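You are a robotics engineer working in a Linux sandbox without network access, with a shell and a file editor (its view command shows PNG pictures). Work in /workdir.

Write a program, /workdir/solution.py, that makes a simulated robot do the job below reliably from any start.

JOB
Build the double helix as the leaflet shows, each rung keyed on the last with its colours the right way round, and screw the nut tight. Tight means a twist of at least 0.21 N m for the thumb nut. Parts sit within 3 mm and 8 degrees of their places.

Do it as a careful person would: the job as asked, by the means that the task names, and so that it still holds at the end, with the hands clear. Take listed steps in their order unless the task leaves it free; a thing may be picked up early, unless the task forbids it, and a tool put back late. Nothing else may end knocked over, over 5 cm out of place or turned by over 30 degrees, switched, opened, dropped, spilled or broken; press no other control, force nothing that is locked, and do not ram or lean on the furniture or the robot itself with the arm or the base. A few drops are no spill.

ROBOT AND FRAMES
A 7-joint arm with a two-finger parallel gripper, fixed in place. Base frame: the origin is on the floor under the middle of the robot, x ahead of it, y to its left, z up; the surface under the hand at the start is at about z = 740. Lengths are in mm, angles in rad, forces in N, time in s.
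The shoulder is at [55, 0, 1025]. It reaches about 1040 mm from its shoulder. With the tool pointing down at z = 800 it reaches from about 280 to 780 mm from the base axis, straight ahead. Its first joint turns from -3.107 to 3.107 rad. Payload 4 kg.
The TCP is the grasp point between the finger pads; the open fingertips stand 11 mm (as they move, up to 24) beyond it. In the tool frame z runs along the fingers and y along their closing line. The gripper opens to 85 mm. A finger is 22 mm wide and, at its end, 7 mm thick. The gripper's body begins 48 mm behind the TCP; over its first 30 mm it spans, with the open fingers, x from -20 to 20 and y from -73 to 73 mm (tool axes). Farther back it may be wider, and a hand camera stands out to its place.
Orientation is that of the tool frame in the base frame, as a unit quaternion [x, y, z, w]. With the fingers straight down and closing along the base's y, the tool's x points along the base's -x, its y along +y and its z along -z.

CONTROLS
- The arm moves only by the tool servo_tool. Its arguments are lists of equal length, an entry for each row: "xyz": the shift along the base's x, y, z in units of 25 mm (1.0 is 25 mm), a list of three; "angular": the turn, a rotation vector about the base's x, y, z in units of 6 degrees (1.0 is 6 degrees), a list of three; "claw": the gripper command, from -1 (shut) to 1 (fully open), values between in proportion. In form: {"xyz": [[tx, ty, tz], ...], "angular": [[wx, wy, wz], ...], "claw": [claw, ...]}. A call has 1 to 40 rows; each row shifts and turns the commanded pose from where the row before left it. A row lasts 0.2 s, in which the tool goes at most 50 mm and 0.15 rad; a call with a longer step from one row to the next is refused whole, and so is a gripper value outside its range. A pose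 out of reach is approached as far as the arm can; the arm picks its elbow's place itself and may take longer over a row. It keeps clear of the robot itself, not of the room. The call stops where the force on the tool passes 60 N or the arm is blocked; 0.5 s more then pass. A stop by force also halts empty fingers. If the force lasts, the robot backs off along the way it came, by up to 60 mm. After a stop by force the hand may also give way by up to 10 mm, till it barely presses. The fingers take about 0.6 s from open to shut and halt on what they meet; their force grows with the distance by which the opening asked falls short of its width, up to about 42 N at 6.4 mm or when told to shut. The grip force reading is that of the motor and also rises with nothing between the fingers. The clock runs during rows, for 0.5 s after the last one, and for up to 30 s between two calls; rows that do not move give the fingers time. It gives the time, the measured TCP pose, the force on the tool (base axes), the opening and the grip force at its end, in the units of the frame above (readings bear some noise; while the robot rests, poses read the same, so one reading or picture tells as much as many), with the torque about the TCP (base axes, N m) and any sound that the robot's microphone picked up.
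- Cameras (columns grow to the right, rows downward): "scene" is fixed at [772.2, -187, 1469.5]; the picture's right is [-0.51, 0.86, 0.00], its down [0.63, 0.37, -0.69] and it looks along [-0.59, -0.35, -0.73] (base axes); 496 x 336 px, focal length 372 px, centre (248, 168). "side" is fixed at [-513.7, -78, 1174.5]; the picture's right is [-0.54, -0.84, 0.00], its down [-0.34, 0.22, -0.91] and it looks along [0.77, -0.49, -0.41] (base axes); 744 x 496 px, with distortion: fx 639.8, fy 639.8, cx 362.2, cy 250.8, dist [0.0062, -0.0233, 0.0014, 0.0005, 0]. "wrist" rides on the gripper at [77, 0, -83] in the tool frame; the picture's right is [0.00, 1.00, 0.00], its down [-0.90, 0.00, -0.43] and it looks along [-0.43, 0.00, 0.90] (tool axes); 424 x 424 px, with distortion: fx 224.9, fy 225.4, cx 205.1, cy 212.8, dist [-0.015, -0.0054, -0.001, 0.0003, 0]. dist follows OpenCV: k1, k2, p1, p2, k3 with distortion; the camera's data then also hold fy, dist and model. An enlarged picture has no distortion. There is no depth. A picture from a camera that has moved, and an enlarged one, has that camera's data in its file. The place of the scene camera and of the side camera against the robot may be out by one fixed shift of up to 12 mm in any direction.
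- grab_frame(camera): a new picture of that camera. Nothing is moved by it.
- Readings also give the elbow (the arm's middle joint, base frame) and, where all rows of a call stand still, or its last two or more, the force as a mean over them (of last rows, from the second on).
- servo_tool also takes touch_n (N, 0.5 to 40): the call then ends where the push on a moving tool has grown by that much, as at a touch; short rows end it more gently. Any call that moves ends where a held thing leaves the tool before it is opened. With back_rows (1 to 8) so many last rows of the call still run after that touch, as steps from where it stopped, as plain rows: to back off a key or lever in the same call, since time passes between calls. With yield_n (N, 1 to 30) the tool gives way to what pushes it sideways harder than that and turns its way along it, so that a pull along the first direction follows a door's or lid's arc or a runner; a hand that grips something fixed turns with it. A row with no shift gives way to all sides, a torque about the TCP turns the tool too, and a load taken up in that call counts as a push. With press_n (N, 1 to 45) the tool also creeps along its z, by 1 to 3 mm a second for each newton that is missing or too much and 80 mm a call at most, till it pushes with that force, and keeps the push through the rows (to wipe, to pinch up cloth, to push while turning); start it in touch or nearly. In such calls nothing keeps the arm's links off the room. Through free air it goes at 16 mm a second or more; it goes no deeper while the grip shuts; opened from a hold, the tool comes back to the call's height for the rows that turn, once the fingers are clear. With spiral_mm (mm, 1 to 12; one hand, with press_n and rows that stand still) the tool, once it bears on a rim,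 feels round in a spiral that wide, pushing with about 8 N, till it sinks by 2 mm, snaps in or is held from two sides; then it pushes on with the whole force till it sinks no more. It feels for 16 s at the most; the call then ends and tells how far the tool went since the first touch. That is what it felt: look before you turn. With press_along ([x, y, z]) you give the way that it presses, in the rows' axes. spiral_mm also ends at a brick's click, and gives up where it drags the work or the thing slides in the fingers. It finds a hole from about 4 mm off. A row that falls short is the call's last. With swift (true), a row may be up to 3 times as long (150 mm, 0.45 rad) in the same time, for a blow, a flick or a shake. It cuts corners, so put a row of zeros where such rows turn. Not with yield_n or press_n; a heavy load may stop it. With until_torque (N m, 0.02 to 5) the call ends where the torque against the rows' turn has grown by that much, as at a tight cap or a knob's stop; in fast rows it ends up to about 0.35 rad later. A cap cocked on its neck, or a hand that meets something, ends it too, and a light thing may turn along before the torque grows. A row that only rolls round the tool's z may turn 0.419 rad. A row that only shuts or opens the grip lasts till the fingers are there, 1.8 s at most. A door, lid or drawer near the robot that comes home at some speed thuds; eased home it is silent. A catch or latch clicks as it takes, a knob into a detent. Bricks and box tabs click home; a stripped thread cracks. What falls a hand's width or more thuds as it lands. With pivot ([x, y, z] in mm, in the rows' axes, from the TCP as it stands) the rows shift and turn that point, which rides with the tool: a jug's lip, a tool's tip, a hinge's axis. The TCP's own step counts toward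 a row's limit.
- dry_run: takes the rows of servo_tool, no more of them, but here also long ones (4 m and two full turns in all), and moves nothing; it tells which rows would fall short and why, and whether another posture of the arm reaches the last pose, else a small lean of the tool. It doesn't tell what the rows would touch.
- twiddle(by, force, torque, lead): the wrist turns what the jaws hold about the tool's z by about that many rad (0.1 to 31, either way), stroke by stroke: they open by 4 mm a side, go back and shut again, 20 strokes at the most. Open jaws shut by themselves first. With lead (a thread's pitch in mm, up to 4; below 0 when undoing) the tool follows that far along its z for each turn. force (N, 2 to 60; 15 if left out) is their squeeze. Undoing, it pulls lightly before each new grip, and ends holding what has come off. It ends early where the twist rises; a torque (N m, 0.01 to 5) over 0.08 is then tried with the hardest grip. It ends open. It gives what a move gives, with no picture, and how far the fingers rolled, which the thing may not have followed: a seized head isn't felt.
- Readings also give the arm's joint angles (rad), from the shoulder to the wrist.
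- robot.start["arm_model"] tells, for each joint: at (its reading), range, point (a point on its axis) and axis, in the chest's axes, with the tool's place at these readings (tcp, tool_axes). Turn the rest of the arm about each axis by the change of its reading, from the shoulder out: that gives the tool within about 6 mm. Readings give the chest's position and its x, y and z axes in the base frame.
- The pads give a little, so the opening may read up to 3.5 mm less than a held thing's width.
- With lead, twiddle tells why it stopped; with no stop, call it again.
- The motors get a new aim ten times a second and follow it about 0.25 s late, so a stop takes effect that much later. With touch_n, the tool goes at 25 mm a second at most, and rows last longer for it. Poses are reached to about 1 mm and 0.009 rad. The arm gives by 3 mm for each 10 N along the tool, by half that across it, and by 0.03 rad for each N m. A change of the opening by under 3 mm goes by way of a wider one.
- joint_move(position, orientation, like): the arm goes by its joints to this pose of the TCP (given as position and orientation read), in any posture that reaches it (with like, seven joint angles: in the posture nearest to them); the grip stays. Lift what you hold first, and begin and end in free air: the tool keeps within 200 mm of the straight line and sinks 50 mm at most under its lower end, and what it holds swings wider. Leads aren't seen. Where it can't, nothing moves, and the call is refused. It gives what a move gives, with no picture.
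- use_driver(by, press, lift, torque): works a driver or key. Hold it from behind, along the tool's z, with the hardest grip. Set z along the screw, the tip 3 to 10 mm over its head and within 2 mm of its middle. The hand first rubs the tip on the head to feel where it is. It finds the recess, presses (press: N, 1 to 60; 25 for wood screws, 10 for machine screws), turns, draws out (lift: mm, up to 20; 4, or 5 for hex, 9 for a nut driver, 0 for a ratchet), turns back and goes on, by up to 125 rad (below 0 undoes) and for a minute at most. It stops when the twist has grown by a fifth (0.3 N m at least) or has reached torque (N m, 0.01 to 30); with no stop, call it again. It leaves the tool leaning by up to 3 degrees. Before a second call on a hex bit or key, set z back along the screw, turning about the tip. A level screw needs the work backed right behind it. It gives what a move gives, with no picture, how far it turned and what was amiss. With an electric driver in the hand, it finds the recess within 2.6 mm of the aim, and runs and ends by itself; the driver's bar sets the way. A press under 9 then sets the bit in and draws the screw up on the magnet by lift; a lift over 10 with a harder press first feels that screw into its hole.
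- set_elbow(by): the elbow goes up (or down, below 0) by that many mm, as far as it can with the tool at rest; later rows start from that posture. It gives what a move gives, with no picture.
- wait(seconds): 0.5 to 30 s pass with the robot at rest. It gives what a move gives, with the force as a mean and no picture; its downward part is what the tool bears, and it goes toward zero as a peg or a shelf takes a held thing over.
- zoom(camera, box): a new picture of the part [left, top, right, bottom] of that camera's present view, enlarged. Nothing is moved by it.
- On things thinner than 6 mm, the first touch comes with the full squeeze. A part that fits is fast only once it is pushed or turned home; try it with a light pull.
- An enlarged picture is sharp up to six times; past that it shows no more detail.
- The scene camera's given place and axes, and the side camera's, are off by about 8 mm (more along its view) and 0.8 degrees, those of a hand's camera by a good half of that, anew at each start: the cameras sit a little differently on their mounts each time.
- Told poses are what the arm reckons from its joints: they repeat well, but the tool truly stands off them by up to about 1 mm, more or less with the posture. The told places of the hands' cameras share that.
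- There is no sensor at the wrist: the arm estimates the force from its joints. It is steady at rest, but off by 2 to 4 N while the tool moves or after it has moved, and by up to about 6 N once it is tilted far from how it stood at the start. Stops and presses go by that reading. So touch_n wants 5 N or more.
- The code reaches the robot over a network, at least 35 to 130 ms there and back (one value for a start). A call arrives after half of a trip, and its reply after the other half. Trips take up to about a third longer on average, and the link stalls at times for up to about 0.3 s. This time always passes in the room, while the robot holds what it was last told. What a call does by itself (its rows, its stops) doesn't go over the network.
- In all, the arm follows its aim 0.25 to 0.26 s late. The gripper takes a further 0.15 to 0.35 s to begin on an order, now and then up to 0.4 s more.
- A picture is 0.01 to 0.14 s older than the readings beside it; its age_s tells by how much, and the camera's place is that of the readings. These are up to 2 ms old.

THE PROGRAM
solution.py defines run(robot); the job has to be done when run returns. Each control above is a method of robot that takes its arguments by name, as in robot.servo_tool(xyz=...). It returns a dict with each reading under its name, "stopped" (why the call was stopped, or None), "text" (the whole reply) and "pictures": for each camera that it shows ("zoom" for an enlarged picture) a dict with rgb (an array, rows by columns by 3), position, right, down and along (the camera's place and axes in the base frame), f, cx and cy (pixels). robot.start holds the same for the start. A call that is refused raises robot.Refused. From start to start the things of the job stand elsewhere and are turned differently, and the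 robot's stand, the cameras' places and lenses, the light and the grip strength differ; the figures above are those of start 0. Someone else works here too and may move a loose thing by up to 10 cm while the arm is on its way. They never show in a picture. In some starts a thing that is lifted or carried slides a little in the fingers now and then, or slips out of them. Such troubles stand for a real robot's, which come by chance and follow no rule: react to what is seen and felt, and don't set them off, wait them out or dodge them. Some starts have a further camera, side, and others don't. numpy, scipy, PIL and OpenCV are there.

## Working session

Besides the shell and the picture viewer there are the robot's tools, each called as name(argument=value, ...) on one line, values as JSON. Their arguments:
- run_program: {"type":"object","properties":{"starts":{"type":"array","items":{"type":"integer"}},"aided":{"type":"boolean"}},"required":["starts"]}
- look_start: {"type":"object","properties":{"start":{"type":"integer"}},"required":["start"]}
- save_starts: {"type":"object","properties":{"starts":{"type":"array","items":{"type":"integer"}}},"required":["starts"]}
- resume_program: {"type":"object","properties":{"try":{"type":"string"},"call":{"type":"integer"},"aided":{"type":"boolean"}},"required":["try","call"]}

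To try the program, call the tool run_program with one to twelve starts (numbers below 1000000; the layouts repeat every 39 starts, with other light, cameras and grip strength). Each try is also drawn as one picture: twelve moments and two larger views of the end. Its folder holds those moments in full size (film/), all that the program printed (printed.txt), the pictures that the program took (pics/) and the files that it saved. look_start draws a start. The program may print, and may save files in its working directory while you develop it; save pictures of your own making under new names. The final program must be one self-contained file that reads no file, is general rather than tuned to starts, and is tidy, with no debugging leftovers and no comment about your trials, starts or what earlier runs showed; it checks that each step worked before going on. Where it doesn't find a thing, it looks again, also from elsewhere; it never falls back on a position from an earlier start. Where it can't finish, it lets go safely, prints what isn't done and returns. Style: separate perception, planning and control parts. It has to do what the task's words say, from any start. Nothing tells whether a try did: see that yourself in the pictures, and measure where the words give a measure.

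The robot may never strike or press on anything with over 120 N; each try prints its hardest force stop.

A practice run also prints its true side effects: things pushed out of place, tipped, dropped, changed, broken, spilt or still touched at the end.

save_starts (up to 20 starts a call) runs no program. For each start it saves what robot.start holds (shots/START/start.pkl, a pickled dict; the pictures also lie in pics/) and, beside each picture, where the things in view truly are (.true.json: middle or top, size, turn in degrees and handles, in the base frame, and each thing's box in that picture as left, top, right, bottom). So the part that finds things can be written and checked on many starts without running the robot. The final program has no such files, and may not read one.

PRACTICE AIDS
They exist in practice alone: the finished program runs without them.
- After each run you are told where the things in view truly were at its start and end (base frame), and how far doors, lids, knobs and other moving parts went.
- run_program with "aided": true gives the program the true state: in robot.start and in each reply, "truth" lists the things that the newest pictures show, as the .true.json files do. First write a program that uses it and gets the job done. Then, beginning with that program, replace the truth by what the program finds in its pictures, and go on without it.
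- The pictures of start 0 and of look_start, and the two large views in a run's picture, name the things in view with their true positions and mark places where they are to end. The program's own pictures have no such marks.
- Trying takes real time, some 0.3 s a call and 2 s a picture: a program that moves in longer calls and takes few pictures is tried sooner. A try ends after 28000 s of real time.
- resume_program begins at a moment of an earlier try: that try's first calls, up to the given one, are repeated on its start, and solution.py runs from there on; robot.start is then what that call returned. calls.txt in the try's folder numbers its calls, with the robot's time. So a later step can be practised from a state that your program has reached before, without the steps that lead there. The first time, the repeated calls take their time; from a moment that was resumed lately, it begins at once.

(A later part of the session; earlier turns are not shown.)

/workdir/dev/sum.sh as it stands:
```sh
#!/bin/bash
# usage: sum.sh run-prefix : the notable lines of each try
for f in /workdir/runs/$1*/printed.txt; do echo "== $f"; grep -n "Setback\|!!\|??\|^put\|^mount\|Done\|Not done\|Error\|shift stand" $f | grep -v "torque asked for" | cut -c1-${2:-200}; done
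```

run_program(starts=[3,4,5,15])

```text
start 3: the program ran to its end; ended at 939 s after 511 calls; force stops 0; side effects: none; picture: runs/020_start3/film.png
truly, at the start (base frame, mm): helix stand middle [122.0, -459.0, 847.0], turned -97.0 degrees; red and yellow rung middle [258.0, -404.0, 753.0], turned -76.0 degrees; green and blue rung middle [-201.0, -480.0, 752.0], turned 167.0 degrees; red and yellow rung middle [49.0, -670.0, 753.0], turned -82.0 degrees; green and blue rung middle [415.0, -447.0, 753.0], turned 101.0 degrees; green and blue rung middle [-21.0, -444.0, 753.0], turned -84.0 degrees; red and yellow rung middle [153.0, -669.0, 753.0], turned 119.0 degrees; green and blue rung middle [-91.0, -424.0, 753.0], turned 86.0 degrees; red and yellow rung middle [-80.0, -641.0, 753.0], turned -118.0 degrees; red and yellow rung middle [331.0, -651.0, 753.0], turned -70.0 degrees; green and blue rung middle [331.0, -497.0, 753.0], turned -89.0 degrees; thumb nut middle [453.0, -573.0, 749.0], turned 29.0 degrees
truly, at the end (base frame, mm): helix stand middle [122.0, -459.0, 847.0], turned -97.0 degrees; red and yellow rung middle [121.0, -459.0, 897.0], turned -26.0 degrees; green and blue rung middle [122.0, -459.0, 829.0], turned -169.0 degrees; red and yellow rung middle [121.0, -459.0, 812.0], turned 155.0 degrees; green and blue rung middle [121.0, -459.0, 931.0], turned 47.0 degrees; green and blue rung middle [122.0, -459.0, 795.0], turned -62.0 degrees; red and yellow rung middle [122.0, -458.0, 778.0], turned -97.0 degrees; green and blue rung middle [122.0, -458.0, 846.0], turned -134.0 degrees; red and yellow rung middle [122.0, -459.0, 863.0], turned 82.0 degrees; red and yellow rung middle [121.0, -459.0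, 914.0], turned -170.0 degrees; green and blue rung middle [122.0, -459.0, 880.0], turned 119.0 degrees; thumb nut middle [122.0, -459.0, 949.0], turned -48.0 degrees
-0.0|-0.0 0.0 0.3>
shut t721 <454.1 -573.7 766.2|-0.1 0.3 -46.2> e[ 0.1  0.3 -0.3] F[0.7, -0.5, 0.9] o30.8 j[-0.9  1.2  0.2  0.6 -0.2  1.3  0.2]  
#125 held held 1.00 <-0.1 0.5 25.6|-0.1 -0.0 -44.3>
travel True t732 <122.3 -458.7 1024.1|0.2 0.3 -82.5> e[-0.   0.2 -0.5] F[-0.3, -0.6, 1.9] o30.8 j[-1.2  0.4  0.4  1.4 -0.2  1.3  0.1]   [557.41 1.32 0.97 0.00]
#126 held held 0.99 <0.1 0.3 25.3|-0.2 -0.0 -44.3>
#127 stand stand 0.93 0.86 <121.7 -459.2 740.5|-0.1 -0.0 -97.3>
top rung 0.85 <0.6 -0.1 -0.9|0.1 -0.1 1.2>
#128 held held 0.99 <0.0 0.3 25.2|-0.1 -0.0 -44.3>
over tip t736 <122.2 -459.0 982.5|0.2 -0.0 -82.5> e[ 0.   0.1 -0.1] F[1.3, -1.4, 0.7] o30.8 j[-1.2  0.4  0.4  1.5 -0.2  1.2  0.2]   <-0.0 0.1 -0.1|-0.0 -0.1 -0.1>
#129 held held 1.00 <-0.2 -0.0 25.3|-0.2 -0.2 -43.7>
threaded t738 <122.2 -459.2 973.2|0.2 -0.0 -82.5> e[ 0.  -0.1  0. ] F[0.4, -0.6, 0.8] o30.4 j[-1.2  0.4  0.4  1.6 -0.2  1.2  0.2] stopped in row 4: the force on the tool changed by as much as was asked; the commanded pose now lies on the row's line,   207.47
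#130 nut_on_rod nut on rod 1.00 <-0.7 0.1 205.8|-0.2 -0.1 83.7>
nut 205.85 t760 <121.9 -457.8 971.8|-0.5 0.0 97.9> e[0. 0. 0.] F[1.0, -0.3, 2.3] o45.6 j[-0.7  0.6  1.2  1.6 -0.6  1.3 -2.6]  ['fingers rolled: 6.283', 'strokes: 3']
#131 nut_on_rod nut on rod 0.98 <-0.6 -0.0 203.4|-0.1 -0.0 84.9>
nut 203.39 t820 <122.1 -458.4 969.5|0.3 -0.1 129.8> e[0. 0. 0.] F[1.8, 0.7, -0.8] o44.5 j[-0.8  0.6  1.1  1.6 -0.6  1.3 -2.1]  ['fingers rolled: 12.008', 'strokes: 5']
#132 nut_on_rod nut on rod 0.99 <-0.5 -0.3 201.4|-0.1 -0.1 87.3>
nut 201.36 t881 <122.1 -459.0 967.9|-0.4 0.2 162.3> e[0. 0. 0.] F[0.1, 0.6, -2.1] o44.8 j[-0.9  0.5  0.9  1.6 -0.5  1.2 -1.6]  ['fingers rolled: 12.008', 'strokes: 5']
!! t925 <121.8 -458.6 966.3|-0.2 -0.1 115.6> e[0. 0. 0.] F[0.8, 0.1, 1.4] o44.8 j[-0.8  0.6  1.1  1.6 -0.6  1.3 -2.3] the twist at the wrist rose to the torque asked for ['fingers rolled: 7.557', 'strokes: 5']
#133 nut_on_rod nut on rod 0.96 <-0.8 -0.0 199.7|-0.2 -0.1 84.2>
nut 199.69 t925 <121.8 -458.6 966.3|-0.2 -0.1 115.6> e[0. 0. 0.] F[0.8, 0.1, 1.4] o44.8 j[-0.8  0.6  1.1  1.6 -0.6  1.3 -2.3] the twist at the wrist rose to the torque asked for ['fingers rolled: 7.557', 'strokes: 5']
!! t938 <121.9 -458.8 966.3|-0.2 -0.1 110.3> e[0. 0. 0.] F[0.0, 0.3, 1.5] o44.8 j[-0.8  0.6  1.2  1.6 -0.6  1.3 -2.4] the twist at the wrist rose to the torque asked for ['fingers rolled: 0.017', 'strokes: 2']
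Done: all rungs sit in their places and the nut is tight.

start 4: the program ran to its end; ended at 976 s after 495 calls; force stops 0; side effects: none; picture: runs/020_start4/film.png
truly, at the start (base frame, mm): helix stand middle [554.0, -394.0, 847.0], turned -39.0 degrees; red and yellow rung middle [529.0, -177.0, 753.0], turned -43.0 degrees; green and blue rung middle [239.0, -538.0, 752.0], turned -38.0 degrees; red and yellow rung middle [433.0, -464.0, 753.0], turned -47.0 degrees; green and blue rung middle [677.0, -35.0, 753.0], turned 115.0 degrees; green and blue rung middle [372.0, -334.0, 753.0], turned -10.0 degrees; red and yellow rung middle [660.0, -321.0, 753.0], turned 133.0 degrees; green and blue rung middle [246.0, -404.0, 753.0], turned 145.0 degrees; red and yellow rung middle [368.0, -508.0, 753.0], turned -33.0 degrees; red and yellow rung middle [712.0, -215.0, 753.0], turned -26.0 degrees; green and blue rung middle [574.0, -118.0, 753.0], turned -45.0 degrees; thumb nut middle [770.0, -85.0, 749.0], turned 115.0 degrees
truly, at the end (base frame, mm): helix stand middle [554.0, -394.0, 847.0], turned -39.0 degrees; red and yellow rung middle [554.0, -394.0, 863.0], turned 141.0 degrees; green and blue rung middle [554.0, -395.0, 880.0], turned 178.0 degrees; red and yellow rung middle [554.0, -395.0, 914.0], turned -110.0 degrees; green and blue rung middle [554.0, -395.0, 829.0], turned -111.0 degrees; green and blue rung middle [554.0, -394.0, 846.0], turned -75.0 degrees; red and yellow rung middle [554.0, -395.0, 812.0], turned -146.0 degrees; green and blue rung middle [554.0, -395.0, 795.0], turned -3.0 degrees; red and yellow rung middle [554.0, -394.0, 778.0], turned -39.0 degrees; red and yellow rung middle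 [554.0, -395.0, 897.0], turned 34.0 degrees; green and blue rung middle [554.0, -395.0, 931.0], turned 106.0 degrees; thumb nut middle [554.0, -394.0, 949.0], turned 29.0 degrees; helix leaflet middle [825.0, -477.0, 873.0], turned -149.0 degrees
4 -0.3|-0.0 0.0 -0.1>
shut t742 <770.0 -84.7 765.9|0.3 -0.2 -20.6> e[-0.1  0.1 -0.4] F[0.6, -2.1, -0.5] o32.0 j[-0.1  1.3  0.1  0.5 -0.1  1.4 -0.2]  
#125 held held 1.00 <0.0 0.1 25.6|0.1 -0.4 -15.2>
travel True t754 <554.0 -393.7 1023.7|0.2 -0.3 -38.4> e[-0.   0.1 -0.6] F[0.4, -0.6, -0.7] o32.0 j[-0.7  0.9  0.1  0.6 -0.1  1.7  0. ]   [701.66 1.67 1.00 -0.00]
#126 held held 0.99 <0.1 0.2 25.1|-0.0 -0.2 -15.2>
#127 stand stand 0.93 0.83 <553.5 -394.1 740.9|-0.0 0.1 -37.0>
top rung 0.84 <0.4 0.0 -1.1|0.2 0.1 -0.1>
#128 held held 1.00 <-0.1 0.1 25.2|-0.0 -0.2 -15.2>
over tip t758 <554.4 -394.5 983.4|0.2 -0.4 -38.4> e[ 0.2 -0.1  0.2] F[1.1, -0.6, -0.5] o32.0 j[-0.6  0.8  0.1  0.8 -0.1  1.5  0. ]   <0.6 -0.1 0.4|-0.0 -0.2 0.1>
#129 held held 1.00 <0.2 0.2 25.4|0.0 -0.2 -15.1>
threaded t760 <554.0 -393.8 972.9|0.1 -0.2 -39.0> e[-0.   0.4  0. ] F[0.5, -0.6, -0.3] o32.0 j[-0.6  0.9  0.1  0.8 -0.1  1.5  0. ] stopped in row 4: the force on the tool changed by as much as was asked; the commanded pose now lies on the row's line,   206.70
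#130 nut_on_rod nut on rod 1.00 <-0.2 0.3 205.5|0.0 0.0 43.0>
nut 205.48 t793 <553.9 -393.9 971.4|0.1 0.1 -38.6> e[0. 0. 0.] F[0.2, -2.1, -0.8] o47.6 j[-0.6  0.9  0.1  0.8 -0.1  1.5  0. ]  ['fingers rolled: 6.283', 'strokes: 4']
#131 nut_on_rod nut on rod 0.98 <-0.5 0.4 203.2|-0.1 -0.1 45.8>
nut 203.23 t844 <553.8 -393.6 971.4|0.6 0.1 173.8> e[0. 0. 0.] F[0.6, -0.2, -0.2] o48.0 j[-0.5  0.9  0.6  0.8 -0.4  1.5 -2.4]  ['fingers rolled: 12.008', 'strokes: 5']
#132 nut_on_rod nut on rod 0.99 <-0.6 0.1 200.9|-0.0 -0.0 49.1>
nut 200.90 t905 <554.1 -393.8 969.4|-0.4 0.3 -153.3> e[0. 0. 0.] F[0.9, -1.1, -0.4] o48.0 j[-0.5  0.9  0.5  0.8 -0.4  1.5 -1.8]  ['fingers rolled: 12.008', 'strokes: 5']
!! t961 <554.2 -394.2 967.6|-0.6 0.0 -73.7> e[0. 0. 0.] F[-0.2, -0.3, -0.1] o48.0 j[-0.6  0.9  0.2  0.8 -0.2  1.5 -0.5] the twist at the wrist rose to the torque asked for ['fingers rolled: 8.692', 'strokes: 5']
#133 nut_on_rod nut on rod 1.00 <-0.1 0.1 199.1|-0.0 0.0 45.4>
nut 199.12 t961 <554.2 -394.2 967.6|-0.6 0.0 -73.7> e[0. 0. 0.] F[-0.2, -0.3, -0.1] o48.0 j[-0.6  0.9  0.2  0.8 -0.2  1.5 -0.5] the twist at the wrist rose to the torque asked for ['fingers rolled: 8.692', 'strokes: 5']
!! t974 <553.8 -394.5 965.9|0.2 -0.0 -82.5> e[0. 0. 0.] F[-0.3, 0.1, 0.3] o44.8 j[-0.6  0.9  0.2  0.8 -0.2  1.5 -0.7] the twist at the wrist rose to the torque asked for ['fingers rolled: 0.017', 'strokes: 2']
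Done: all rungs sit in their places and the nut is tight.

start 5: the program ran to its end; ended at 777 s after 407 calls; force stops 0; side effects: none; picture: runs/020_start5/film.png
truly, at the start (base frame, mm): helix stand middle [441.0, -276.0, 847.0], turned -118.0 degrees; red and yellow rung middle [330.0, -101.0, 752.0], turned -71.0 degrees; green and blue rung middle [120.0, -368.0, 753.0], turned 152.0 degrees; red and yellow rung middle [342.0, -376.0, 753.0], turned -46.0 degrees; green and blue rung middle [521.0, 59.0, 753.0], turned 125.0 degrees; green and blue rung middle [233.0, -224.0, 753.0], turned -41.0 degrees; red and yellow rung middle [565.0, -216.0, 753.0], turned 132.0 degrees; green and blue rung middle [183.0, -287.0, 753.0], turned 144.0 degrees; red and yellow rung middle [308.0, -478.0, 753.0], turned -35.0 degrees; red and yellow rung middle [646.0, -158.0, 753.0], turned -43.0 degrees; green and blue rung middle [420.0, -49.0, 753.0], turned -39.0 degrees; thumb nut middle [655.0, -5.0, 749.0], turned 130.0 degrees; helix leaflet middle [586.0, -519.0, 873.0], turned -145.0 degrees
truly, at the end (base frame, mm): helix stand middle [441.0, -276.0, 847.0], turned -118.0 degrees; red and yellow rung middle [442.0, -276.0, 778.0], turned -118.0 degrees; green and blue rung middle [441.0, -276.0, 880.0], turned 98.0 degrees; red and yellow rung middle [441.0, -277.0, 863.0], turned 62.0 degrees; green and blue rung middle [442.0, -276.0, 829.0], turned 170.0 degrees; green and blue rung middle [441.0, -277.0, 846.0], turned -154.0 degrees; red and yellow rung middle [441.0, -276.0, 812.0], turned 134.0 degrees; green and blue rung middle [441.0, -276.0, 931.0], turned 25.0 degrees; red and yellow rung middle [441.0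, -276.0, 914.0], turned 169.0 degrees; red and yellow rung middle [441.0, -276.0, 897.0], turned -46.0 degrees; green and blue rung middle [442.0, -276.0, 795.0], turned -82.0 degrees; thumb nut middle [441.0, -276.0, 949.0], turned 31.0 degrees; helix leaflet middle [586.0, -519.0, 873.0], turned -145.0 degrees
.0 -0.4>
shut t539 <655.4 -5.5 765.4|-0.2 0.1 -4.8> e[ 0.4  0.2 -0.6] F[-1.1, -0.3, -0.3] o32.0 j[ 0.   1.   0.   1.3 -0.   0.9 -0. ]  
#110 held held 0.98 <-0.2 -0.5 25.3|1.0 0.1 -15.0>
travel True t550 <441.6 -275.8 1023.3|-1.0 -0.3 -35.9> e[ 0.3  0.4 -0.2] F[-0.6, -0.6, -1.9] o32.0 j[-0.5  0.4  0.2  1.4 -0.1  1.3  0.1]   [562.07 1.32 0.97 -0.02]
#111 held held 0.98 <-0.2 -0.3 25.2|0.9 -0.1 -14.9>
#112 stand stand 0.90 0.79 <440.4 -276.1 739.9|-0.1 -0.0 -117.8>
top rung 0.90 <-0.5 -0.2 -0.8|-0.3 -0.1 -0.4>
#113 held held 0.99 <-0.6 0.0 25.3|0.8 0.0 -15.0>
over tip t555 <440.7 -276.7 982.2|-0.6 0.0 -36.0> e[-0.3 -0.2 -0. ] F[-1.0, -0.5, 0.1] o32.0 j[-0.5  0.4  0.2  1.5 -0.1  1.2  0.1]   <-0.6 -0.5 -0.0|0.3 0.2 -0.1>
#114 held held 1.00 <-0.3 -0.3 25.4|0.6 0.2 -15.0>
threaded t556 <441.0 -276.3 972.5|-0.6 0.0 -35.9> e[-0.4  0.  -0. ] F[-1.8, -1.1, 0.6] o32.0 j[-0.5  0.4  0.2  1.5 -0.1  1.2  0.1] stopped in row 4: the force on the tool changed by as much as was asked; the commanded pose now lies on the row's line,   207.18
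#115 nut_on_rod nut on rod 0.94 <0.0 -0.2 205.9|0.1 0.0 127.2>
nut 205.95 t579 <440.5 -276.0 970.3|0.5 0.0 144.1> e[0. 0. 0.] F[-0.8, 0.1, 0.4] o47.6 j[ 0.   0.6  1.1  1.6 -0.5  1.3 -2.7]  ['fingers rolled: 6.283', 'strokes: 3']
#116 nut_on_rod nut on rod 0.99 <0.0 -0.2 203.5|0.1 0.1 130.0>
nut 203.52 t639 <440.7 -276.1 971.2|0.0 -0.7 176.8> e[0. 0. 0.] F[-1.2, -0.6, -0.7] o48.1 j[-0.1  0.6  0.9  1.5 -0.4  1.3 -2.2]  ['fingers rolled: 12.008', 'strokes: 5']
#117 nut_on_rod nut on rod 0.99 <0.1 -0.2 201.0|0.0 -0.0 132.0>
nut 200.98 t700 <441.1 -275.9 967.9|0.6 -0.4 -150.7> e[0. 0. 0.] F[-1.9, -0.4, -1.4] o48.1 j[-0.2  0.5  0.7  1.6 -0.3  1.2 -1.7]  ['fingers rolled: 12.008', 'strokes: 5']
!! t762 <440.5 -276.4 964.3|0.4 -0.3 -112.6> e[0. 0. 0.] F[-1.1, -1.0, -0.3] o47.6 j[-0.2  0.5  0.7  1.6 -0.3  1.2 -1. ] the twist at the wrist rose to the torque asked for ['fingers rolled: 8.36', 'strokes: 7']
#118 nut_on_rod nut on rod 0.98 <0.7 -0.1 200.0|0.2 -0.0 104.9>
nut 200.04 t762 <440.5 -276.4 964.3|0.4 -0.3 -112.6> e[0. 0. 0.] F[-1.1, -1.0, -0.3] o47.6 j[-0.2  0.5  0.7  1.6 -0.3  1.2 -1. ] the twist at the wrist rose to the torque asked for ['fingers rolled: 8.36', 'strokes: 7']
!! t776 <440.2 -277.1 965.4|0.3 0.3 -125.7> e[0. 0. 0.] F[0.1, -0.2, -1.2] o44.9 j[-0.1  0.5  0.8  1.6 -0.4  1.2 -1.2] the twist at the wrist rose to the torque asked for ['fingers rolled: 0.017', 'strokes: 2']
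Done: all rungs sit in their places and the nut is tight.

start 15: the program ran to its end; ended at 1618 s after 682 calls; force stops 0; side effects: none; picture: runs/020_start15/film.png
truly, at the start (base frame, mm): helix stand middle [140.0, -688.0, 847.0], turned 91.0 degrees; red and yellow rung middle [144.0, -478.0, 753.0], turned -56.0 degrees; green and blue rung middle [-178.0, -572.0, 752.0], turned 118.0 degrees; red and yellow rung middle [13.0, -637.0, 753.0], turned -85.0 degrees; green and blue rung middle [448.0, -463.0, 753.0], turned 111.0 degrees; green and blue rung middle [9.0, -459.0, 753.0], turned -84.0 degrees; red and yellow rung middle [261.0, -667.0, 753.0], turned 84.0 degrees; green and blue rung middle [-68.0, -484.0, 753.0], turned 100.0 degrees; red and yellow rung middle [-60.0, -685.0, 753.0], turned -84.0 degrees; red and yellow rung middle [353.0, -714.0, 753.0], turned -77.0 degrees; green and blue rung middle [274.0, -470.0, 753.0], turned -108.0 degrees; thumb nut middle [425.0, -610.0, 749.0], turned -82.0 degrees
truly, at the end (base frame, mm): helix stand middle [159.0, -648.0, 847.0], turned 90.0 degrees; red and yellow rung middle [159.0, -649.0, 778.0], turned 90.0 degrees; green and blue rung middle [-178.0, -572.0, 752.0], turned 118.0 degrees; red and yellow rung middle [159.0, -649.0, 812.0], turned -18.0 degrees; green and blue rung middle [159.0, -648.0, 846.0], turned 54.0 degrees; green and blue rung middle [159.0, -648.0, 829.0], turned 18.0 degrees; red and yellow rung middle [159.0, -649.0, 897.0], turned 162.0 degrees; green and blue rung middle [159.0, -648.0, 880.0], turned -54.0 degrees; red and yellow rung middle [159.0, -648.0, 863.0], turned -90.0 degrees; red and yellow rung middle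 [353.0, -714.0, 753.0], turned -77.0 degrees; green and blue rung middle [159.0, -648.0, 795.0], turned 126.0 degrees; thumb nut middle [425.0, -610.0, 749.0], turned -82.0 degrees
3.1] o85.1 j[-1.3  0.6  0.9  1.2 -0.6  1.2  0.4]   [602.52 1.06 0.87 -0.00]
#185 nut leaflet 0.53 <418.9 -562.2 739.2|0.0 0.0 -140.0>
stock 4 <158.8 -647.6 739.5|0.0 0.0 89.8> [[green <-179.8 -571.7 739.2|0.0 0.0 118.4>]]
travel True t1545 <299.0 -568.0 1054.9|0.1 -19.8 -66.6> e[ 0.2 -0.1  0.1] F[-0.5, 1.1, 3.0] o85.1 j[-0.7  0.6  0.8  1.2 -0.5  1.2  0.4]   [602.52 1.06 0.87 0.00]
#186 nut leaflet 0.57 <418.9 -559.2 739.2|0.0 0.0 -139.1>
stock 5 <158.8 -647.6 739.5|0.0 0.0 89.8> [[green <-179.8 -571.7 739.2|0.0 0.0 118.4>]]
travel True t1555 <338.0 -221.8 1055.0|0.1 -19.6 -38.2> e[-0.5  0.   0.2] F[-0.8, 1.5, 3.2] o85.1 j[ 0.  -0.2  0.6  2.   0.1  0.9 -0.1]   [406.72 0.91 0.79 -0.00]
#187 nut leaflet 0.57 <418.9 -559.2 739.2|0.0 0.0 -139.1>
stock 6 <158.8 -647.6 739.5|0.0 0.0 89.8> [[green <-179.8 -571.7 739.2|0.0 0.0 118.4>]]
travel True t1564 <174.4 -315.9 1054.8|0.2 -19.6 -69.7> e[-0.2 -0.   0. ] F[-0.3, 1.1, 2.7] o85.1 j[-0.2 -0.3  0.8  2.1  0.3  1.  -0.3]   [394.74 0.92 0.79 -0.00]
#188 nut leaflet 0.57 <418.9 -559.2 739.2|0.0 0.0 -139.1>
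stock 7 <158.8 -647.6 739.5|0.0 0.0 89.8> [[green <-179.8 -571.7 739.2|0.0 0.0 118.4>]]
travel True t1574 <9.0 -331.9 1054.9|-0.0 -19.8 -98.0> e[-0.1  0.3  0.1] F[-0.1, 0.0, 3.4] o85.1 j[-0.5 -0.4  0.9  2.1  0.4  1.  -0.5]   [394.74 0.92 0.79 -0.00]
#189 nut leaflet 0.57 <418.9 -559.2 739.2|0.0 0.0 -139.1>
stock 8 <158.8 -647.6 739.5|0.0 0.0 89.8> [[green <-179.8 -571.7 739.2|0.0 0.0 118.4>]]
travel True t1584 <-170.2 -271.9 1054.3|0.3 -19.8 -129.8> e[-0.2 -0.1 -0.5] F[-0.7, -0.9, 3.3] o85.1 j[-1.1 -0.3  1.   2.   0.4  1.  -0.4]   [406.72 0.91 0.79 -0.00]
#190 nut leaflet 0.57 <418.9 -559.2 739.2|0.0 0.0 -139.1>
stock 9 <158.8 -647.6 739.5|0.0 0.0 89.8> [[green <-179.8 -571.7 739.2|0.0 0.0 118.4>]]
travel True t1594 <-353.7 -236.6 1114.4|0.0 -19.6 -149.5> e[-0.2 -0.6 -0.4] F[-1.4, 0.3, 2.5] o85.1 j[-1.6  0.3  1.3  1.6 -0.4  1.2  0.4]   [530.96 1.11 0.89 -0.00]
#191 nut leaflet 0.57 <418.9 -559.2 739.2|0.0 0.0 -139.1>
stock 10 <158.8 -647.6 739.5|0.0 0.0 89.8> [[green <-177.6 -569.6 739.1|0.0 0.0 118.7>]]
travel True t1612 <511.2 -151.0 1114.9|0.0 -19.7 -17.6> e[-0.3 -0.1  0.1] F[-0.8, 0.1, 3.0] o85.1 j[-0.1  0.1  0.3  1.6 -0.1  1.1  0.1]   [530.96 1.11 0.89 -0.00]
#192 nut leaflet 0.57 <418.9 -559.2 739.2|0.0 0.0 -139.1>
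stock 11 <158.8 -647.6 739.5|0.0 0.0 89.8> [[green <-177.6 -569.6 739.1|0.0 0.0 118.7>]]
Setback: no red and yellow rung is within reach.
Not done: 2 rungs are not in place and the nut is not tight.
```

```bash
cd /workdir; dev/sum.sh 020
```

```text
== /workdir/runs/020_start15/printed.txt
41:mount <0.6 0.9 -2.0|0.2 0.1 0.0> <139.8 -687.5 739.2|0.0 0.0 91.3> [0.40 0.33 0.26 0.34 0.55]
44:shift stand <139.8 -687.5 739.2|0.0 0.0 91.3> <135.6 -651.8 739.2|0.0 0.0 91.3>
47:Setback: the stand is not where it was.
77:shift stand <172.9 -742.9 738.3|0.0 0.0 91.7> <158.5 -648.0 738.3|0.0 0.0 91.7>
84:put t337 <369.5 -494.6 768.2|0.4 20.4 60.3> e[-0.2 -0.2  1.3] F[-0.3, 0.3, 3.4] o14.1 j[-0.5  0.9  0.5  1.5 -0.2  0.7  2. ]   <-0.4 0.0 -0.1|0.3 0.3 0.3>
85:shift stand <172.9 -742.9 738.3|0.0 0.0 91.7> <158.5 -648.0 738.3|0.0 0.0 91.7>
108:?? short t413 <160.3 -585.2 839.9|0.4 20.1 89.9> e[0. 0. 0.] F[-0.7, -1.7, 1.9] o24.0 j[-1.4  0.7 -0.1  1.7  0.3  0.5  2.7]   <160.1 -585.6 836.8|0.7 20.1 89.9> None
235:Setback: no red and yellow rung is within reach.
265:Setback: no red and yellow rung is within reach.
295:Setback: no red and yellow rung is within reach.
325:Setback: no red and yellow rung is within reach.
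355:Setback: no red and yellow rung is within reach.
385:Setback: no red and yellow rung is within reach.
397:?? short t1338 <336.2 -224.2 1055.3|-0.2 -20.1 -37.6> e[0. 0. 0.] F[-0.1, 0.4, 3.2] o85.1 j[ 0.  -0.2  0.6  2.   0.2  0.9 -0.1]   <338.5 -221.8 1054.8|-0.0 -20.1 -38.5> None
417:Setback: no red and yellow rung is within reach.
447:Setback: no red and yellow rung is within reach.
477:Setback: no red and yellow rung is within reach.
478:Not done: 2 rungs are not in place and the nut is not tight.
== /workdir/runs/020_start3/printed.txt
17:mount <4.8 -1.5 1.5|-0.7 -0.2 -0.0> <121.9 -458.8 740.2|0.0 0.0 -97.1> [0.31 0.26 0.19 0.35 0.39]
25:!! t98 <137.8 -641.0 918.9|0.4 20.4 118.4> e[  20.2 -148.9 -109.3] F[0.3, 0.6, 2.2] o0.0 j[-1.3  0.7  0.3  1.4 -0.5  0.8 -2.4] stopped in row 8: the held thing left the tool; the commanded pose is 
26:?? short t98 <137.8 -641.0 918.9|0.4 20.4 118.4> e[0. 0. 0.] F[0.3, 0.6, 2.2] o0.0 j[-1.3  0.7  0.3  1.4 -0.5  0.8 -2.4] stopped in row 8: the held thing left the tool; the commanded pose is now th
28:Setback: the fingers have closed: the red and yellow rung is out of them.
29:?? short t110 <-118.9 -407.3 1133.1|-0.3 -20.5 -113.7> e[0. 0. 0.] F[0.7, 0.4, 1.7] o23.9 j[-1.8  0.1  0.2  1.6 -0.   1.1  0. ]   <-118.8 -408.8 1135.8|0.0 -20.1 -113.6> None
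49:!! t169 <117.8 -492.2 908.6|0.1 19.7 -97.6> e[  0.2  -0.2 105.4] F[0.2, -1.0, -0.6] o0.0 j[-1.6  0.8 -0.2  1.1  0.   1.5 -0.3] stopped in row 15: the held thing left the tool; the commanded pose is
51:Setback: the fingers have closed: the red and yellow rung is out of them.
54:?? short t185 <80.2 -416.8 1129.3|-1.3 13.7 -100.0> e[0. 0. 0.] F[-0.2, 0.9, -2.1] o23.9 j[-1.6  0.4 -0.1  1.1 -0.   1.9 -0.2]   <-118.8 -408.8 1135.8|0.0 -20.1 -113.6> None
63:?? short t219 <5.0 -449.8 940.8|-0.2 17.7 -81.1> e[0. 0. 0.] F[-0.3, -0.8, 2.1] o30.8 j[-1.6  0.6  0.1  1.3  0.   1.5  0.3]   <-16.5 -477.5 823.9|-0.0 20.0 -82.3> None
176:Setback: the fingers have closed: the red and yellow rung is out of them.
177:?? short t506 <249.8 -398.3 1128.1|-0.2 19.7 -75.8> e[0. 0. 0.] F[0.3, -0.4, -0.7] o23.9 j[-1.2  0.6 -0.2  0.8  0.   2.1 -0.2]   <343.1 -344.7 1135.8|0.0 -20.1 -50.6> None
179:?? short t508 <249.3 -398.2 1132.1|-0.1 19.2 -76.2> e[0. 0. 0.] F[0.5, -1.0, 1.0] o23.9 j[-1.3  0.6 -0.2  0.8  0.   2.1 -0.3]  ['out of reach, approached as far as the arm can: row 1 (row 1: joint
188:?? short t542 <236.8 -425.3 920.5|0.5 17.3 -80.0> e[0. 0. 0.] F[-1.3, 0.3, 0.4] o30.0 j[-1.2  0.7 -0.   1.3 -0.   1.4 -0.2]   <267.0 -447.5 823.9|0.0 20.0 -78.4> None
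211:Setback: the fingers have closed: the yellow and red rung is out of them.
276:Done: all rungs sit in their places and the nut is tight.
== /workdir/runs/020_start4/printed.txt
17:mount <-3.7 -1.1 -0.4|-0.3 0.2 0.0> <553.6 -393.8 740.2|0.0 0.0 -39.0> [0.21 0.24 0.20 0.22 0.21]
78:!! t273 <690.9 -65.4 799.6|0.0 19.9 -65.0> e[ 125.3  297.2 -227.7] F[0.8, 0.8, -0.2] o0.0 j[-0.2  1.2 -0.   0.6 -0.2  1.5 -0.9] stopped in row 1: the held thing left the tool; the commanded pose is
79:?? short t273 <690.9 -65.4 799.6|0.0 19.9 -65.0> e[0. 0. 0.] F[0.8, 0.8, -0.2] o0.0 j[-0.2  1.2 -0.   0.6 -0.2  1.5 -0.9] stopped in row 1: the held thing left the tool; the commanded pose is now t
81:Setback: the fingers have closed: the blue and green rung is out of them.
115:put t398 <378.4 -340.8 767.2|-0.4 0.2 30.2> e[ 0.8 -0.8  0. ] F[0.7, -2.2, 0.5] o14.0 j[-0.9  0.8 -0.2  1.8  0.2  0.6  1.2] stopped in row 10: the force on the tool changed by as much as was asked
157:!! t507 <597.9 -142.4 902.5|0.4 19.8 -45.0> e[  76.5  249.7 -125.3] F[0.2, 0.5, 1.5] o0.0 j[-0.3  1.   0.2  0.9 -0.3  1.7 -0.3] stopped in row 7: the held thing left the tool; the commanded pose i
158:?? short t507 <597.9 -142.4 902.5|0.4 19.8 -45.0> e[0. 0. 0.] F[0.2, 0.5, 1.5] o0.0 j[-0.3  1.   0.2  0.9 -0.3  1.7 -0.3] stopped in row 7: the held thing left the tool; the commanded pose is now 
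160:Setback: the fingers have closed: the green and blue rung is out of them.
164:?? short t531 <204.4 -421.5 1132.8|-0.2 -19.8 -71.0> e[0. 0. 0.] F[0.2, -0.5, -0.8] o85.2 j[-0.6  0.1  0.7  1.6 -0.1  1.2  0.1]   <204.9 -421.9 1135.8|0.0 -20.1 -71.0> None
263:Done: all rungs sit in their places and the nut is tight.
== /workdir/runs/020_start5/printed.txt
17:mount <1.6 -3.4 1.6|-0.4 -0.0 0.1> <440.5 -276.0 739.7|0.0 0.0 -117.8> [0.28 0.32 0.27 0.41 0.36]
221:Done: all rungs sit in their places and the nut is tight.
```

```bash
cd /workdir; sed -n '1,112p' runs/020_start15/printed.txt | cut -c1-230 | grep -v "^travel True"; grep -n "leaflet" runs/020_start15/printed.txt | awk '{print $1,$2,$3,$4,$5,$6,$7,$8,$9}' | sed -n '1,30p'
```

```text
#0 nut #1 measure measure nut 0.96 <1.0 -1.6 -3.7|0.0 0.0 -10.9>
leaflet 0.53 <419.9 -558.2 740.0|0.0 0.0 -140.0>
stock 3 <138.9 -688.2 740.0|0.0 0.0 90.8> [[red <261.9 -662.8 740.0|0.0 0.0 85.1>] [green <274.7 -467.7 739.9|0.0 0.0 -106.5>] [green <447.0 -459.9 739.9|0.0 0.0 112.1>] [red <144.7 -475.8 739.9|0.0 0.0 -55.5>] [green <-67.1 -482.
leaflet 0.53 <419.9 -558.2 740.0|0.0 0.0 -140.0>
stock 4 <138.9 -688.2 740.0|0.0 0.0 90.8> [[green <-67.0 -483.5 739.9|0.0 0.0 100.8>] [red <260.8 -663.9 739.9|0.0 0.0 84.7>] [red <-57.9 -682.7 739.9|0.0 0.0 -83.5>] [green <274.7 -467.7 739.9|0.0 0.0 -106.5>] [green <447.0 -459.
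leaflet 0.53 <422.9 -558.2 740.0|0.0 0.0 -140.8>
stock 5 <138.9 -688.2 740.0|0.0 0.0 90.8> [[green <-67.0 -483.5 739.9|0.0 0.0 100.8>] [red <260.8 -663.9 739.9|0.0 0.0 84.7>] [red <15.9 -634.9 740.0|0.0 0.0 -83.7>] [red <-57.9 -682.7 739.9|0.0 0.0 -83.5>] [green <274.7 -467.7 73
leaflet 0.53 <422.9 -558.2 740.0|0.0 0.0 -140.8>
stock 6 <138.9 -688.2 740.0|0.0 0.0 90.8> [[green <-67.0 -483.5 739.9|0.0 0.0 100.8>] [red <260.8 -663.9 739.9|0.0 0.0 84.7>] [red <15.9 -634.9 740.0|0.0 0.0 -83.7>] [red <-57.9 -682.7 739.9|0.0 0.0 -83.5>] [green <274.7 -467.7 73
leaflet 0.53 <422.9 -558.2 740.0|0.0 0.0 -140.8>
stock 7 <138.9 -688.2 740.0|0.0 0.0 90.8> [[green <-67.0 -483.5 739.9|0.0 0.0 100.8>] [red <260.8 -663.9 739.9|0.0 0.0 84.7>] [red <15.9 -634.9 740.0|0.0 0.0 -83.7>] [red <-57.9 -682.7 739.9|0.0 0.0 -83.5>] [green <274.7 -467.7 73
leaflet 0.53 <422.9 -558.2 740.0|0.0 0.0 -140.8>
stock 8 <138.9 -688.2 740.0|0.0 0.0 90.8> [[green <-67.0 -483.5 739.9|0.0 0.0 100.8>] [red <260.8 -663.9 739.9|0.0 0.0 84.7>] [red <15.9 -634.9 740.0|0.0 0.0 -83.7>] [red <145.0 -475.6 739.9|0.0 0.0 -55.2>] [red <-57.9 -682.7 739.
leaflet 0.53 <422.9 -558.2 740.0|0.0 0.0 -140.8>
stock 9 <138.9 -688.2 740.0|0.0 0.0 90.8> [[green <-67.0 -483.5 739.9|0.0 0.0 100.8>] [red <260.8 -663.9 739.9|0.0 0.0 84.7>] [red <15.9 -634.9 740.0|0.0 0.0 -83.7>] [red <145.0 -475.6 739.9|0.0 0.0 -55.2>] [red <-57.9 -682.7 739.
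leaflet 0.53 <422.9 -558.2 740.0|0.0 0.0 -140.8>
stock 10 <138.9 -688.2 740.0|0.0 0.0 90.8> [[green <-67.0 -483.5 739.9|0.0 0.0 100.8>] [red <260.8 -663.9 739.9|0.0 0.0 84.7>] [red <15.9 -634.9 740.0|0.0 0.0 -83.7>] [red <145.0 -475.6 739.9|0.0 0.0 -55.2>] [red <-57.9 -682.7 739
leaflet 0.53 <422.9 -558.2 740.0|0.0 0.0 -140.8>
stock 11 <138.9 -688.2 740.0|0.0 0.0 90.8> [[green <-67.0 -483.5 739.9|0.0 0.0 100.8>] [red <260.8 -663.9 739.9|0.0 0.0 84.7>] [red <15.9 -634.9 740.0|0.0 0.0 -83.7>] [red <145.0 -475.6 739.9|0.0 0.0 -55.2>] [red <-57.9 -682.7 739
#2 stand stand 0.86 0.83 <137.2 -688.4 737.4|0.2 -0.1 91.1>
#3 stand stand 0.88 0.96 <138.6 -685.5 736.4|0.1 -0.3 91.0>
#4 stand stand 0.87 0.89 <141.2 -686.2 736.8|-0.1 -0.3 91.2>
#5 stand stand 0.88 0.87 <141.8 -687.9 737.0|-0.1 -0.1 91.0>
#6 stand stand 0.81 0.80 <140.1 -689.6 737.1|0.1 -0.0 91.0>
mount <0.6 0.9 -2.0|0.2 0.1 0.0> <139.8 -687.5 739.2|0.0 0.0 91.3> [0.40 0.33 0.26 0.34 0.55]
leaflet 0.54 <412.9 -558.2 739.2|0.0 0.0 -131.4>
stock 11 <139.8 -687.5 739.2|0.0 0.0 91.3> [[green <-68.6 -483.0 739.0|0.0 0.0 100.7>] [red <260.6 -664.4 739.1|0.0 0.0 84.6>] [red <144.2 -476.7 739.1|0.0 0.0 -55.3>] [green <8.3 -458.8 739.1|0.0 0.0 -83.4>] [red <-59.5 -683.4 73
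shift stand <139.8 -687.5 739.2|0.0 0.0 91.3> <135.6 -651.8 739.2|0.0 0.0 91.3>
#7 stand stand 0.88 0.87 <172.4 -742.3 738.3|0.1 -0.2 91.7>
Setback: the stand is not where it was.
#8 nut travel True t207 <103.0 -443.8 1134.8|0.2 -19.9 -83.9> e[-0.7  0.1  0. ] F[1.8, 0.0, 0.5] o85.1 j[-1.   0.1  0.5  1.6 -0.1  1.2  0.1]   [525.60 1.16 0.92 -0.00]
#9 nut travel True t213 <-135.4 -401.2 1134.4|0.0 -20.2 -115.4> e[-0.6  0.1 -0.4] F[0.3, -0.1, 2.5] o85.1 j[-1.3  0.1  0.8  1.6 -0.1  1.2  0.1]   [525.60 1.16 0.92 -0.00]
#10 nut leaflet 0.54 <418.9 -561.2 739.2|0.0 0.0 -134.8>
stock 3 <172.9 -742.9 738.3|0.0 0.0 91.7> [[red <143.5 -476.8 739.1|0.0 0.0 -55.3>] [red <260.3 -667.3 739.1|0.0 0.0 84.7>] [green <273.4 -470.0 739.1|0.0 0.0 -106.6>] [red <12.4 -636.9 739.1|0.0 0.0 -83.6>] [red <-59.7 -683.3 739
#11 nut leaflet 0.54 <418.9 -561.2 739.2|0.0 0.0 -134.8>
stock 4 <172.9 -742.9 738.3|0.0 0.0 91.7> [[red <143.5 -476.8 739.1|0.0 0.0 -55.3>] [red <260.3 -667.3 739.1|0.0 0.0 84.7>] [green <273.4 -470.0 739.1|0.0 0.0 -106.6>] [red <12.4 -636.9 739.1|0.0 0.0 -83.6>] [green <-68.8 -483.1 7
#12 nut leaflet 0.54 <414.9 -558.2 739.2|0.0 0.0 -132.2>
stock 5 <172.9 -742.9 738.3|0.0 0.0 91.7> [[red <143.5 -476.8 739.1|0.0 0.0 -55.3>] [green <273.4 -470.0 739.1|0.0 0.0 -106.6>] [red <260.3 -665.6 739.1|0.0 0.0 84.8>] [red <12.4 -636.9 739.1|0.0 0.0 -83.6>] [green <-68.8 -483.1 7
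#13 nut leaflet 0.54 <414.9 -558.2 739.2|0.0 0.0 -132.2>
stock 6 <172.9 -742.9 738.3|0.0 0.0 91.7> [[red <143.5 -476.8 739.1|0.0 0.0 -55.3>] [green <273.4 -470.0 739.1|0.0 0.0 -106.6>] [red <260.3 -665.6 739.1|0.0 0.0 84.8>] [red <12.4 -636.9 739.1|0.0 0.0 -83.6>] [green <448.0 -463.4 7
#14 nut leaflet 0.54 <414.9 -558.2 739.2|0.0 0.0 -132.2>
stock 7 <172.9 -742.9 738.3|0.0 0.0 91.7> [[red <143.5 -476.8 739.1|0.0 0.0 -55.3>] [green <273.4 -470.0 739.1|0.0 0.0 -106.6>] [red <260.3 -665.6 739.1|0.0 0.0 84.8>] [red <12.4 -636.9 739.1|0.0 0.0 -83.6>] [green <448.0 -463.4 7
#15 nut leaflet 0.54 <414.9 -558.2 739.2|0.0 0.0 -132.2>
stock 8 <172.9 -742.9 738.3|0.0 0.0 91.7> [[green <8.0 -459.1 739.1|0.0 0.0 -83.3>] [red <143.9 -477.0 739.0|0.0 0.0 -55.2>] [green <273.4 -470.0 739.1|0.0 0.0 -106.6>] [red <260.3 -665.6 739.1|0.0 0.0 84.8>] [red <12.4 -636.9 739
#16 nut leaflet 0.54 <414.9 -558.2 739.2|0.0 0.0 -132.2>
stock 9 <172.9 -742.9 738.3|0.0 0.0 91.7> [[green <8.0 -459.1 739.1|0.0 0.0 -83.3>] [red <143.9 -477.0 739.0|0.0 0.0 -55.2>] [green <273.4 -470.0 739.1|0.0 0.0 -106.6>] [red <260.3 -665.6 739.1|0.0 0.0 84.8>] [red <12.4 -636.9 739
#17 nut leaflet 0.54 <414.9 -558.2 739.2|0.0 0.0 -132.2>
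stock 10 <172.9 -742.9 738.3|0.0 0.0 91.7> [[green <8.0 -459.1 739.1|0.0 0.0 -83.3>] [red <143.9 -477.0 739.0|0.0 0.0 -55.2>] [green <273.4 -470.0 739.1|0.0 0.0 -106.6>] [red <260.3 -665.6 739.1|0.0 0.0 84.8>] [red <12.4 -636.9 73
#18 nut leaflet 0.54 <414.9 -558.2 739.2|0.0 0.0 -132.2>
stock 11 <172.9 -742.9 738.3|0.0 0.0 91.7> [[green <8.0 -459.1 739.1|0.0 0.0 -83.3>] [red <143.9 -477.0 739.0|0.0 0.0 -55.2>] [green <273.4 -470.0 739.1|0.0 0.0 -106.6>] [red <260.3 -665.6 739.1|0.0 0.0 84.8>] [red <12.4 -636.9 73
shift stand <172.9 -742.9 738.3|0.0 0.0 91.7> <158.5 -648.0 738.3|0.0 0.0 91.7>
#19 neighbours #20 measure measure red 0.97 <0.4 -0.0 0.3|0.1 -0.2 0.1>
shut t327 <264.0 -633.1 768.2|0.0 20.2 84.7> e[-0.4  0.1  0.3] F[-0.6, 0.3, 3.2] o14.1 j[-1.   0.9  0.3  1.4 -0.1  0.5  2.7]  
#21 held held 0.94 <-21.3 -0.2 38.5|-0.4 20.2 -0.3>
#22 held held 0.89 <-20.9 -0.2 38.8|-0.2 20.2 -0.1>
put t337 <369.5 -494.6 768.2|0.4 20.4 60.3> e[-0.2 -0.2  1.3] F[-0.3, 0.3, 3.4] o14.1 j[-0.5  0.9  0.5  1.5 -0.2  0.7  2. ]   <-0.4 0.0 -0.1|0.3 0.3 0.3>
shift stand <172.9 -742.9 738.3|0.0 0.0 91.7> <158.5 -648.0 738.3|0.0 0.0 91.7>
#23 stand stand 0.93 0.92 <171.9 -742.1 737.8|0.1 -0.1 91.7>
rod t355 <171.5 -735.9 933.6|-0.1 -28.6 -81.4> e[0.  1.  0.3] F[-0.4, -0.6, 3.0] o8.0 j[-1.   0.9  0.9  1.2 -1.   0.9  0.5]  
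rod there t365 <158.1 -640.4 935.8|-0.3 -28.3 -81.3> e[0.5 1.9 1.9] F[-0.1, -0.6, -10.9] o8.0 j[-0.9  0.7  0.9  1.6 -1.   0.8  0.7]  
#24 stand stand 0.72 0.48 <159.0 -646.8 738.2|0.0 -0.1 89.8>
level 0 red <143.9 -477.0 739.0|0.0 0.0 -55.2>
#25 neighbours #26 measure measure red 0.97 <0.5 -0.0 0.5|0.0 0.1 -0.1>
shut t381 <162.5 -503.7 768.6|0.1 20.0 -55.9> e[ 0.1  0.5 -0. ] F[-0.3, 0.9, 2.8] o14.1 j[-0.9  1.1  0.8  1.2 -0.6  1.4  0.7]  
#27 held held 0.90 <-20.9 0.2 38.5|-0.4 19.9 -0.3>
#28 held held 0.87 <-21.0 0.1 38.8|-0.4 19.8 -0.1>
#29 stand stand 0.84 0.96 <158.8 -647.2 739.0|0.1 -0.2 89.7>
#30 held held 0.86 <-20.8 -0.1 38.6|-0.2 19.9 -0.1>
over tip t398 <159.4 -615.6 984.6|-0.1 20.0 89.8> e[-0.1 -0.1 -0.2] F[0.9, 0.9, 2.5] o14.1 j[-1.3  0.6  0.1  1.4  0.   0.9  2.9]   <-0.3 -0.1 -0.6|-0.3 0.0 0.2>
#31 held held 0.90 <-20.5 0.1 38.6|-0.3 20.0 -0.0>
threaded t400 <159.7 -615.1 970.7|0.5 20.0 89.9> e[0.1 0.2 0.5] F[0.1, -0.3, 1.7] o14.1 j[-1.4  0.6 -0.   1.4  0.1  0.9  2.9]   202.44
slide t407 <160.0 -615.5 804.4|0.4 20.0 90.0> e[0.7 0.  2.1] F[-0.7, -0.5, 2.2] o14.1 j[-1.4  0.8 -0.1  1.6  0.3  0.4  2.7]   36.09
#32 held held 0.80 <-20.5 -0.3 38.2|-0.6 20.1 0.0>
#33 held held 0.84 <-20.3 -0.0 38.2|-0.6 20.1 -0.1>
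seat t410 <160.1 -615.6 794.6|0.4 20.0 89.9> e[0.1 0.  2.8] F[0.5, -0.9, 3.7] o14.1 j[-1.4  0.8 -0.1  1.6  0.3  0.4  2.7]   0.61
#34 on_rod on rod 0.83 <0.3 -0.5 1.1|0.0 -0.4 0.1>
?? short t413 <160.3 -585.2 839.9|0.4 20.1 89.9> e[0. 0. 0.] F[-0.7, -1.7, 1.9] o24.0 j[-1.4  0.7 -0.1  1.7  0.3  0.5  2.7]   <160.1 -585.6 836.8|0.7 20.1 89.9> None
level 1 green <273.4 -470.0 739.1|0.0 0.0 -106.6>
#35 neighbours #36 measure measure green 0.96 <0.4 0.0 0.3|-0.0 0.1 0.0>
shut t430 <264.7 -501.0 768.7|-0.0 20.0 -107.4> e[ 0.1 -0.3  0.3] F[0.5, 2.0, 1.3] o14.1 j[-1.   1.1  0.7  1.1 -0.7  1.4 -0.2]  
5:leaflet 0.53 <419.9 -558.2 740.0|0.0 0.0 -140.0>  
8:leaflet 0.53 <419.9 -558.2 740.0|0.0 0.0 -140.0>  
11:leaflet 0.53 <422.9 -558.2 740.0|0.0 0.0 -140.8>  
14:leaflet 0.53 <422.9 -558.2 740.0|0.0 0.0 -140.8>  
17:leaflet 0.53 <422.9 -558.2 740.0|0.0 0.0 -140.8>  
20:leaflet 0.53 <422.9 -558.2 740.0|0.0 0.0 -140.8>  
23:leaflet 0.53 <422.9 -558.2 740.0|0.0 0.0 -140.8>  
26:leaflet 0.53 <422.9 -558.2 740.0|0.0 0.0 -140.8>  
29:leaflet 0.53 <422.9 -558.2 740.0|0.0 0.0 -140.8>  
42:leaflet 0.54 <412.9 -558.2 739.2|0.0 0.0 -131.4>  
51:#10 nut leaflet 0.54 <418.9 -561.2 739.2|0.0 0.0 -134.8>
54:#11 nut leaflet 0.54 <418.9 -561.2 739.2|0.0 0.0 -134.8>
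57:#12 nut leaflet 0.54 <414.9 -558.2 739.2|0.0 0.0 -132.2>
60:#13 nut leaflet 0.54 <414.9 -558.2 739.2|0.0 0.0 -132.2>
63:#14 nut leaflet 0.54 <414.9 -558.2 739.2|0.0 0.0 -132.2>
66:#15 nut leaflet 0.54 <414.9 -558.2 739.2|0.0 0.0 -132.2>
69:#16 nut leaflet 0.54 <414.9 -558.2 739.2|0.0 0.0 -132.2>
72:#17 nut leaflet 0.54 <414.9 -558.2 739.2|0.0 0.0 -132.2>
75:#18 nut leaflet 0.54 <414.9 -558.2 739.2|0.0 0.0 -132.2>
239:#107 nut leaflet 0.55 <418.9 -561.2 739.2|0.0 0.0 -140.0>
242:#108 nut leaflet 0.55 <418.9 -561.2 739.2|0.0 0.0 -140.0>
245:#109 nut leaflet 0.57 <418.9 -561.2 739.2|0.0 0.0 -140.0>
248:#110 nut leaflet 0.57 <418.9 -561.2 739.2|0.0 0.0 -140.0>
251:#111 nut leaflet 0.57 <418.9 -561.2 739.2|0.0 0.0 -140.0>
254:#112 nut leaflet 0.57 <418.9 -561.2 739.2|0.0 0.0 -140.0>
257:#113 nut leaflet 0.57 <418.9 -561.2 739.2|0.0 0.0 -140.0>
260:#114 nut leaflet 0.57 <418.9 -561.2 739.2|0.0 0.0 -140.0>
263:#115 nut leaflet 0.57 <418.9 -561.2 739.2|0.0 0.0 -140.0>
269:#118 nut leaflet 0.53 <418.9 -561.2 739.2|0.0 0.0 -140.0>
272:#119 nut leaflet 0.53 <418.9 -561.2 739.2|0.0 0.0 -140.0>
```

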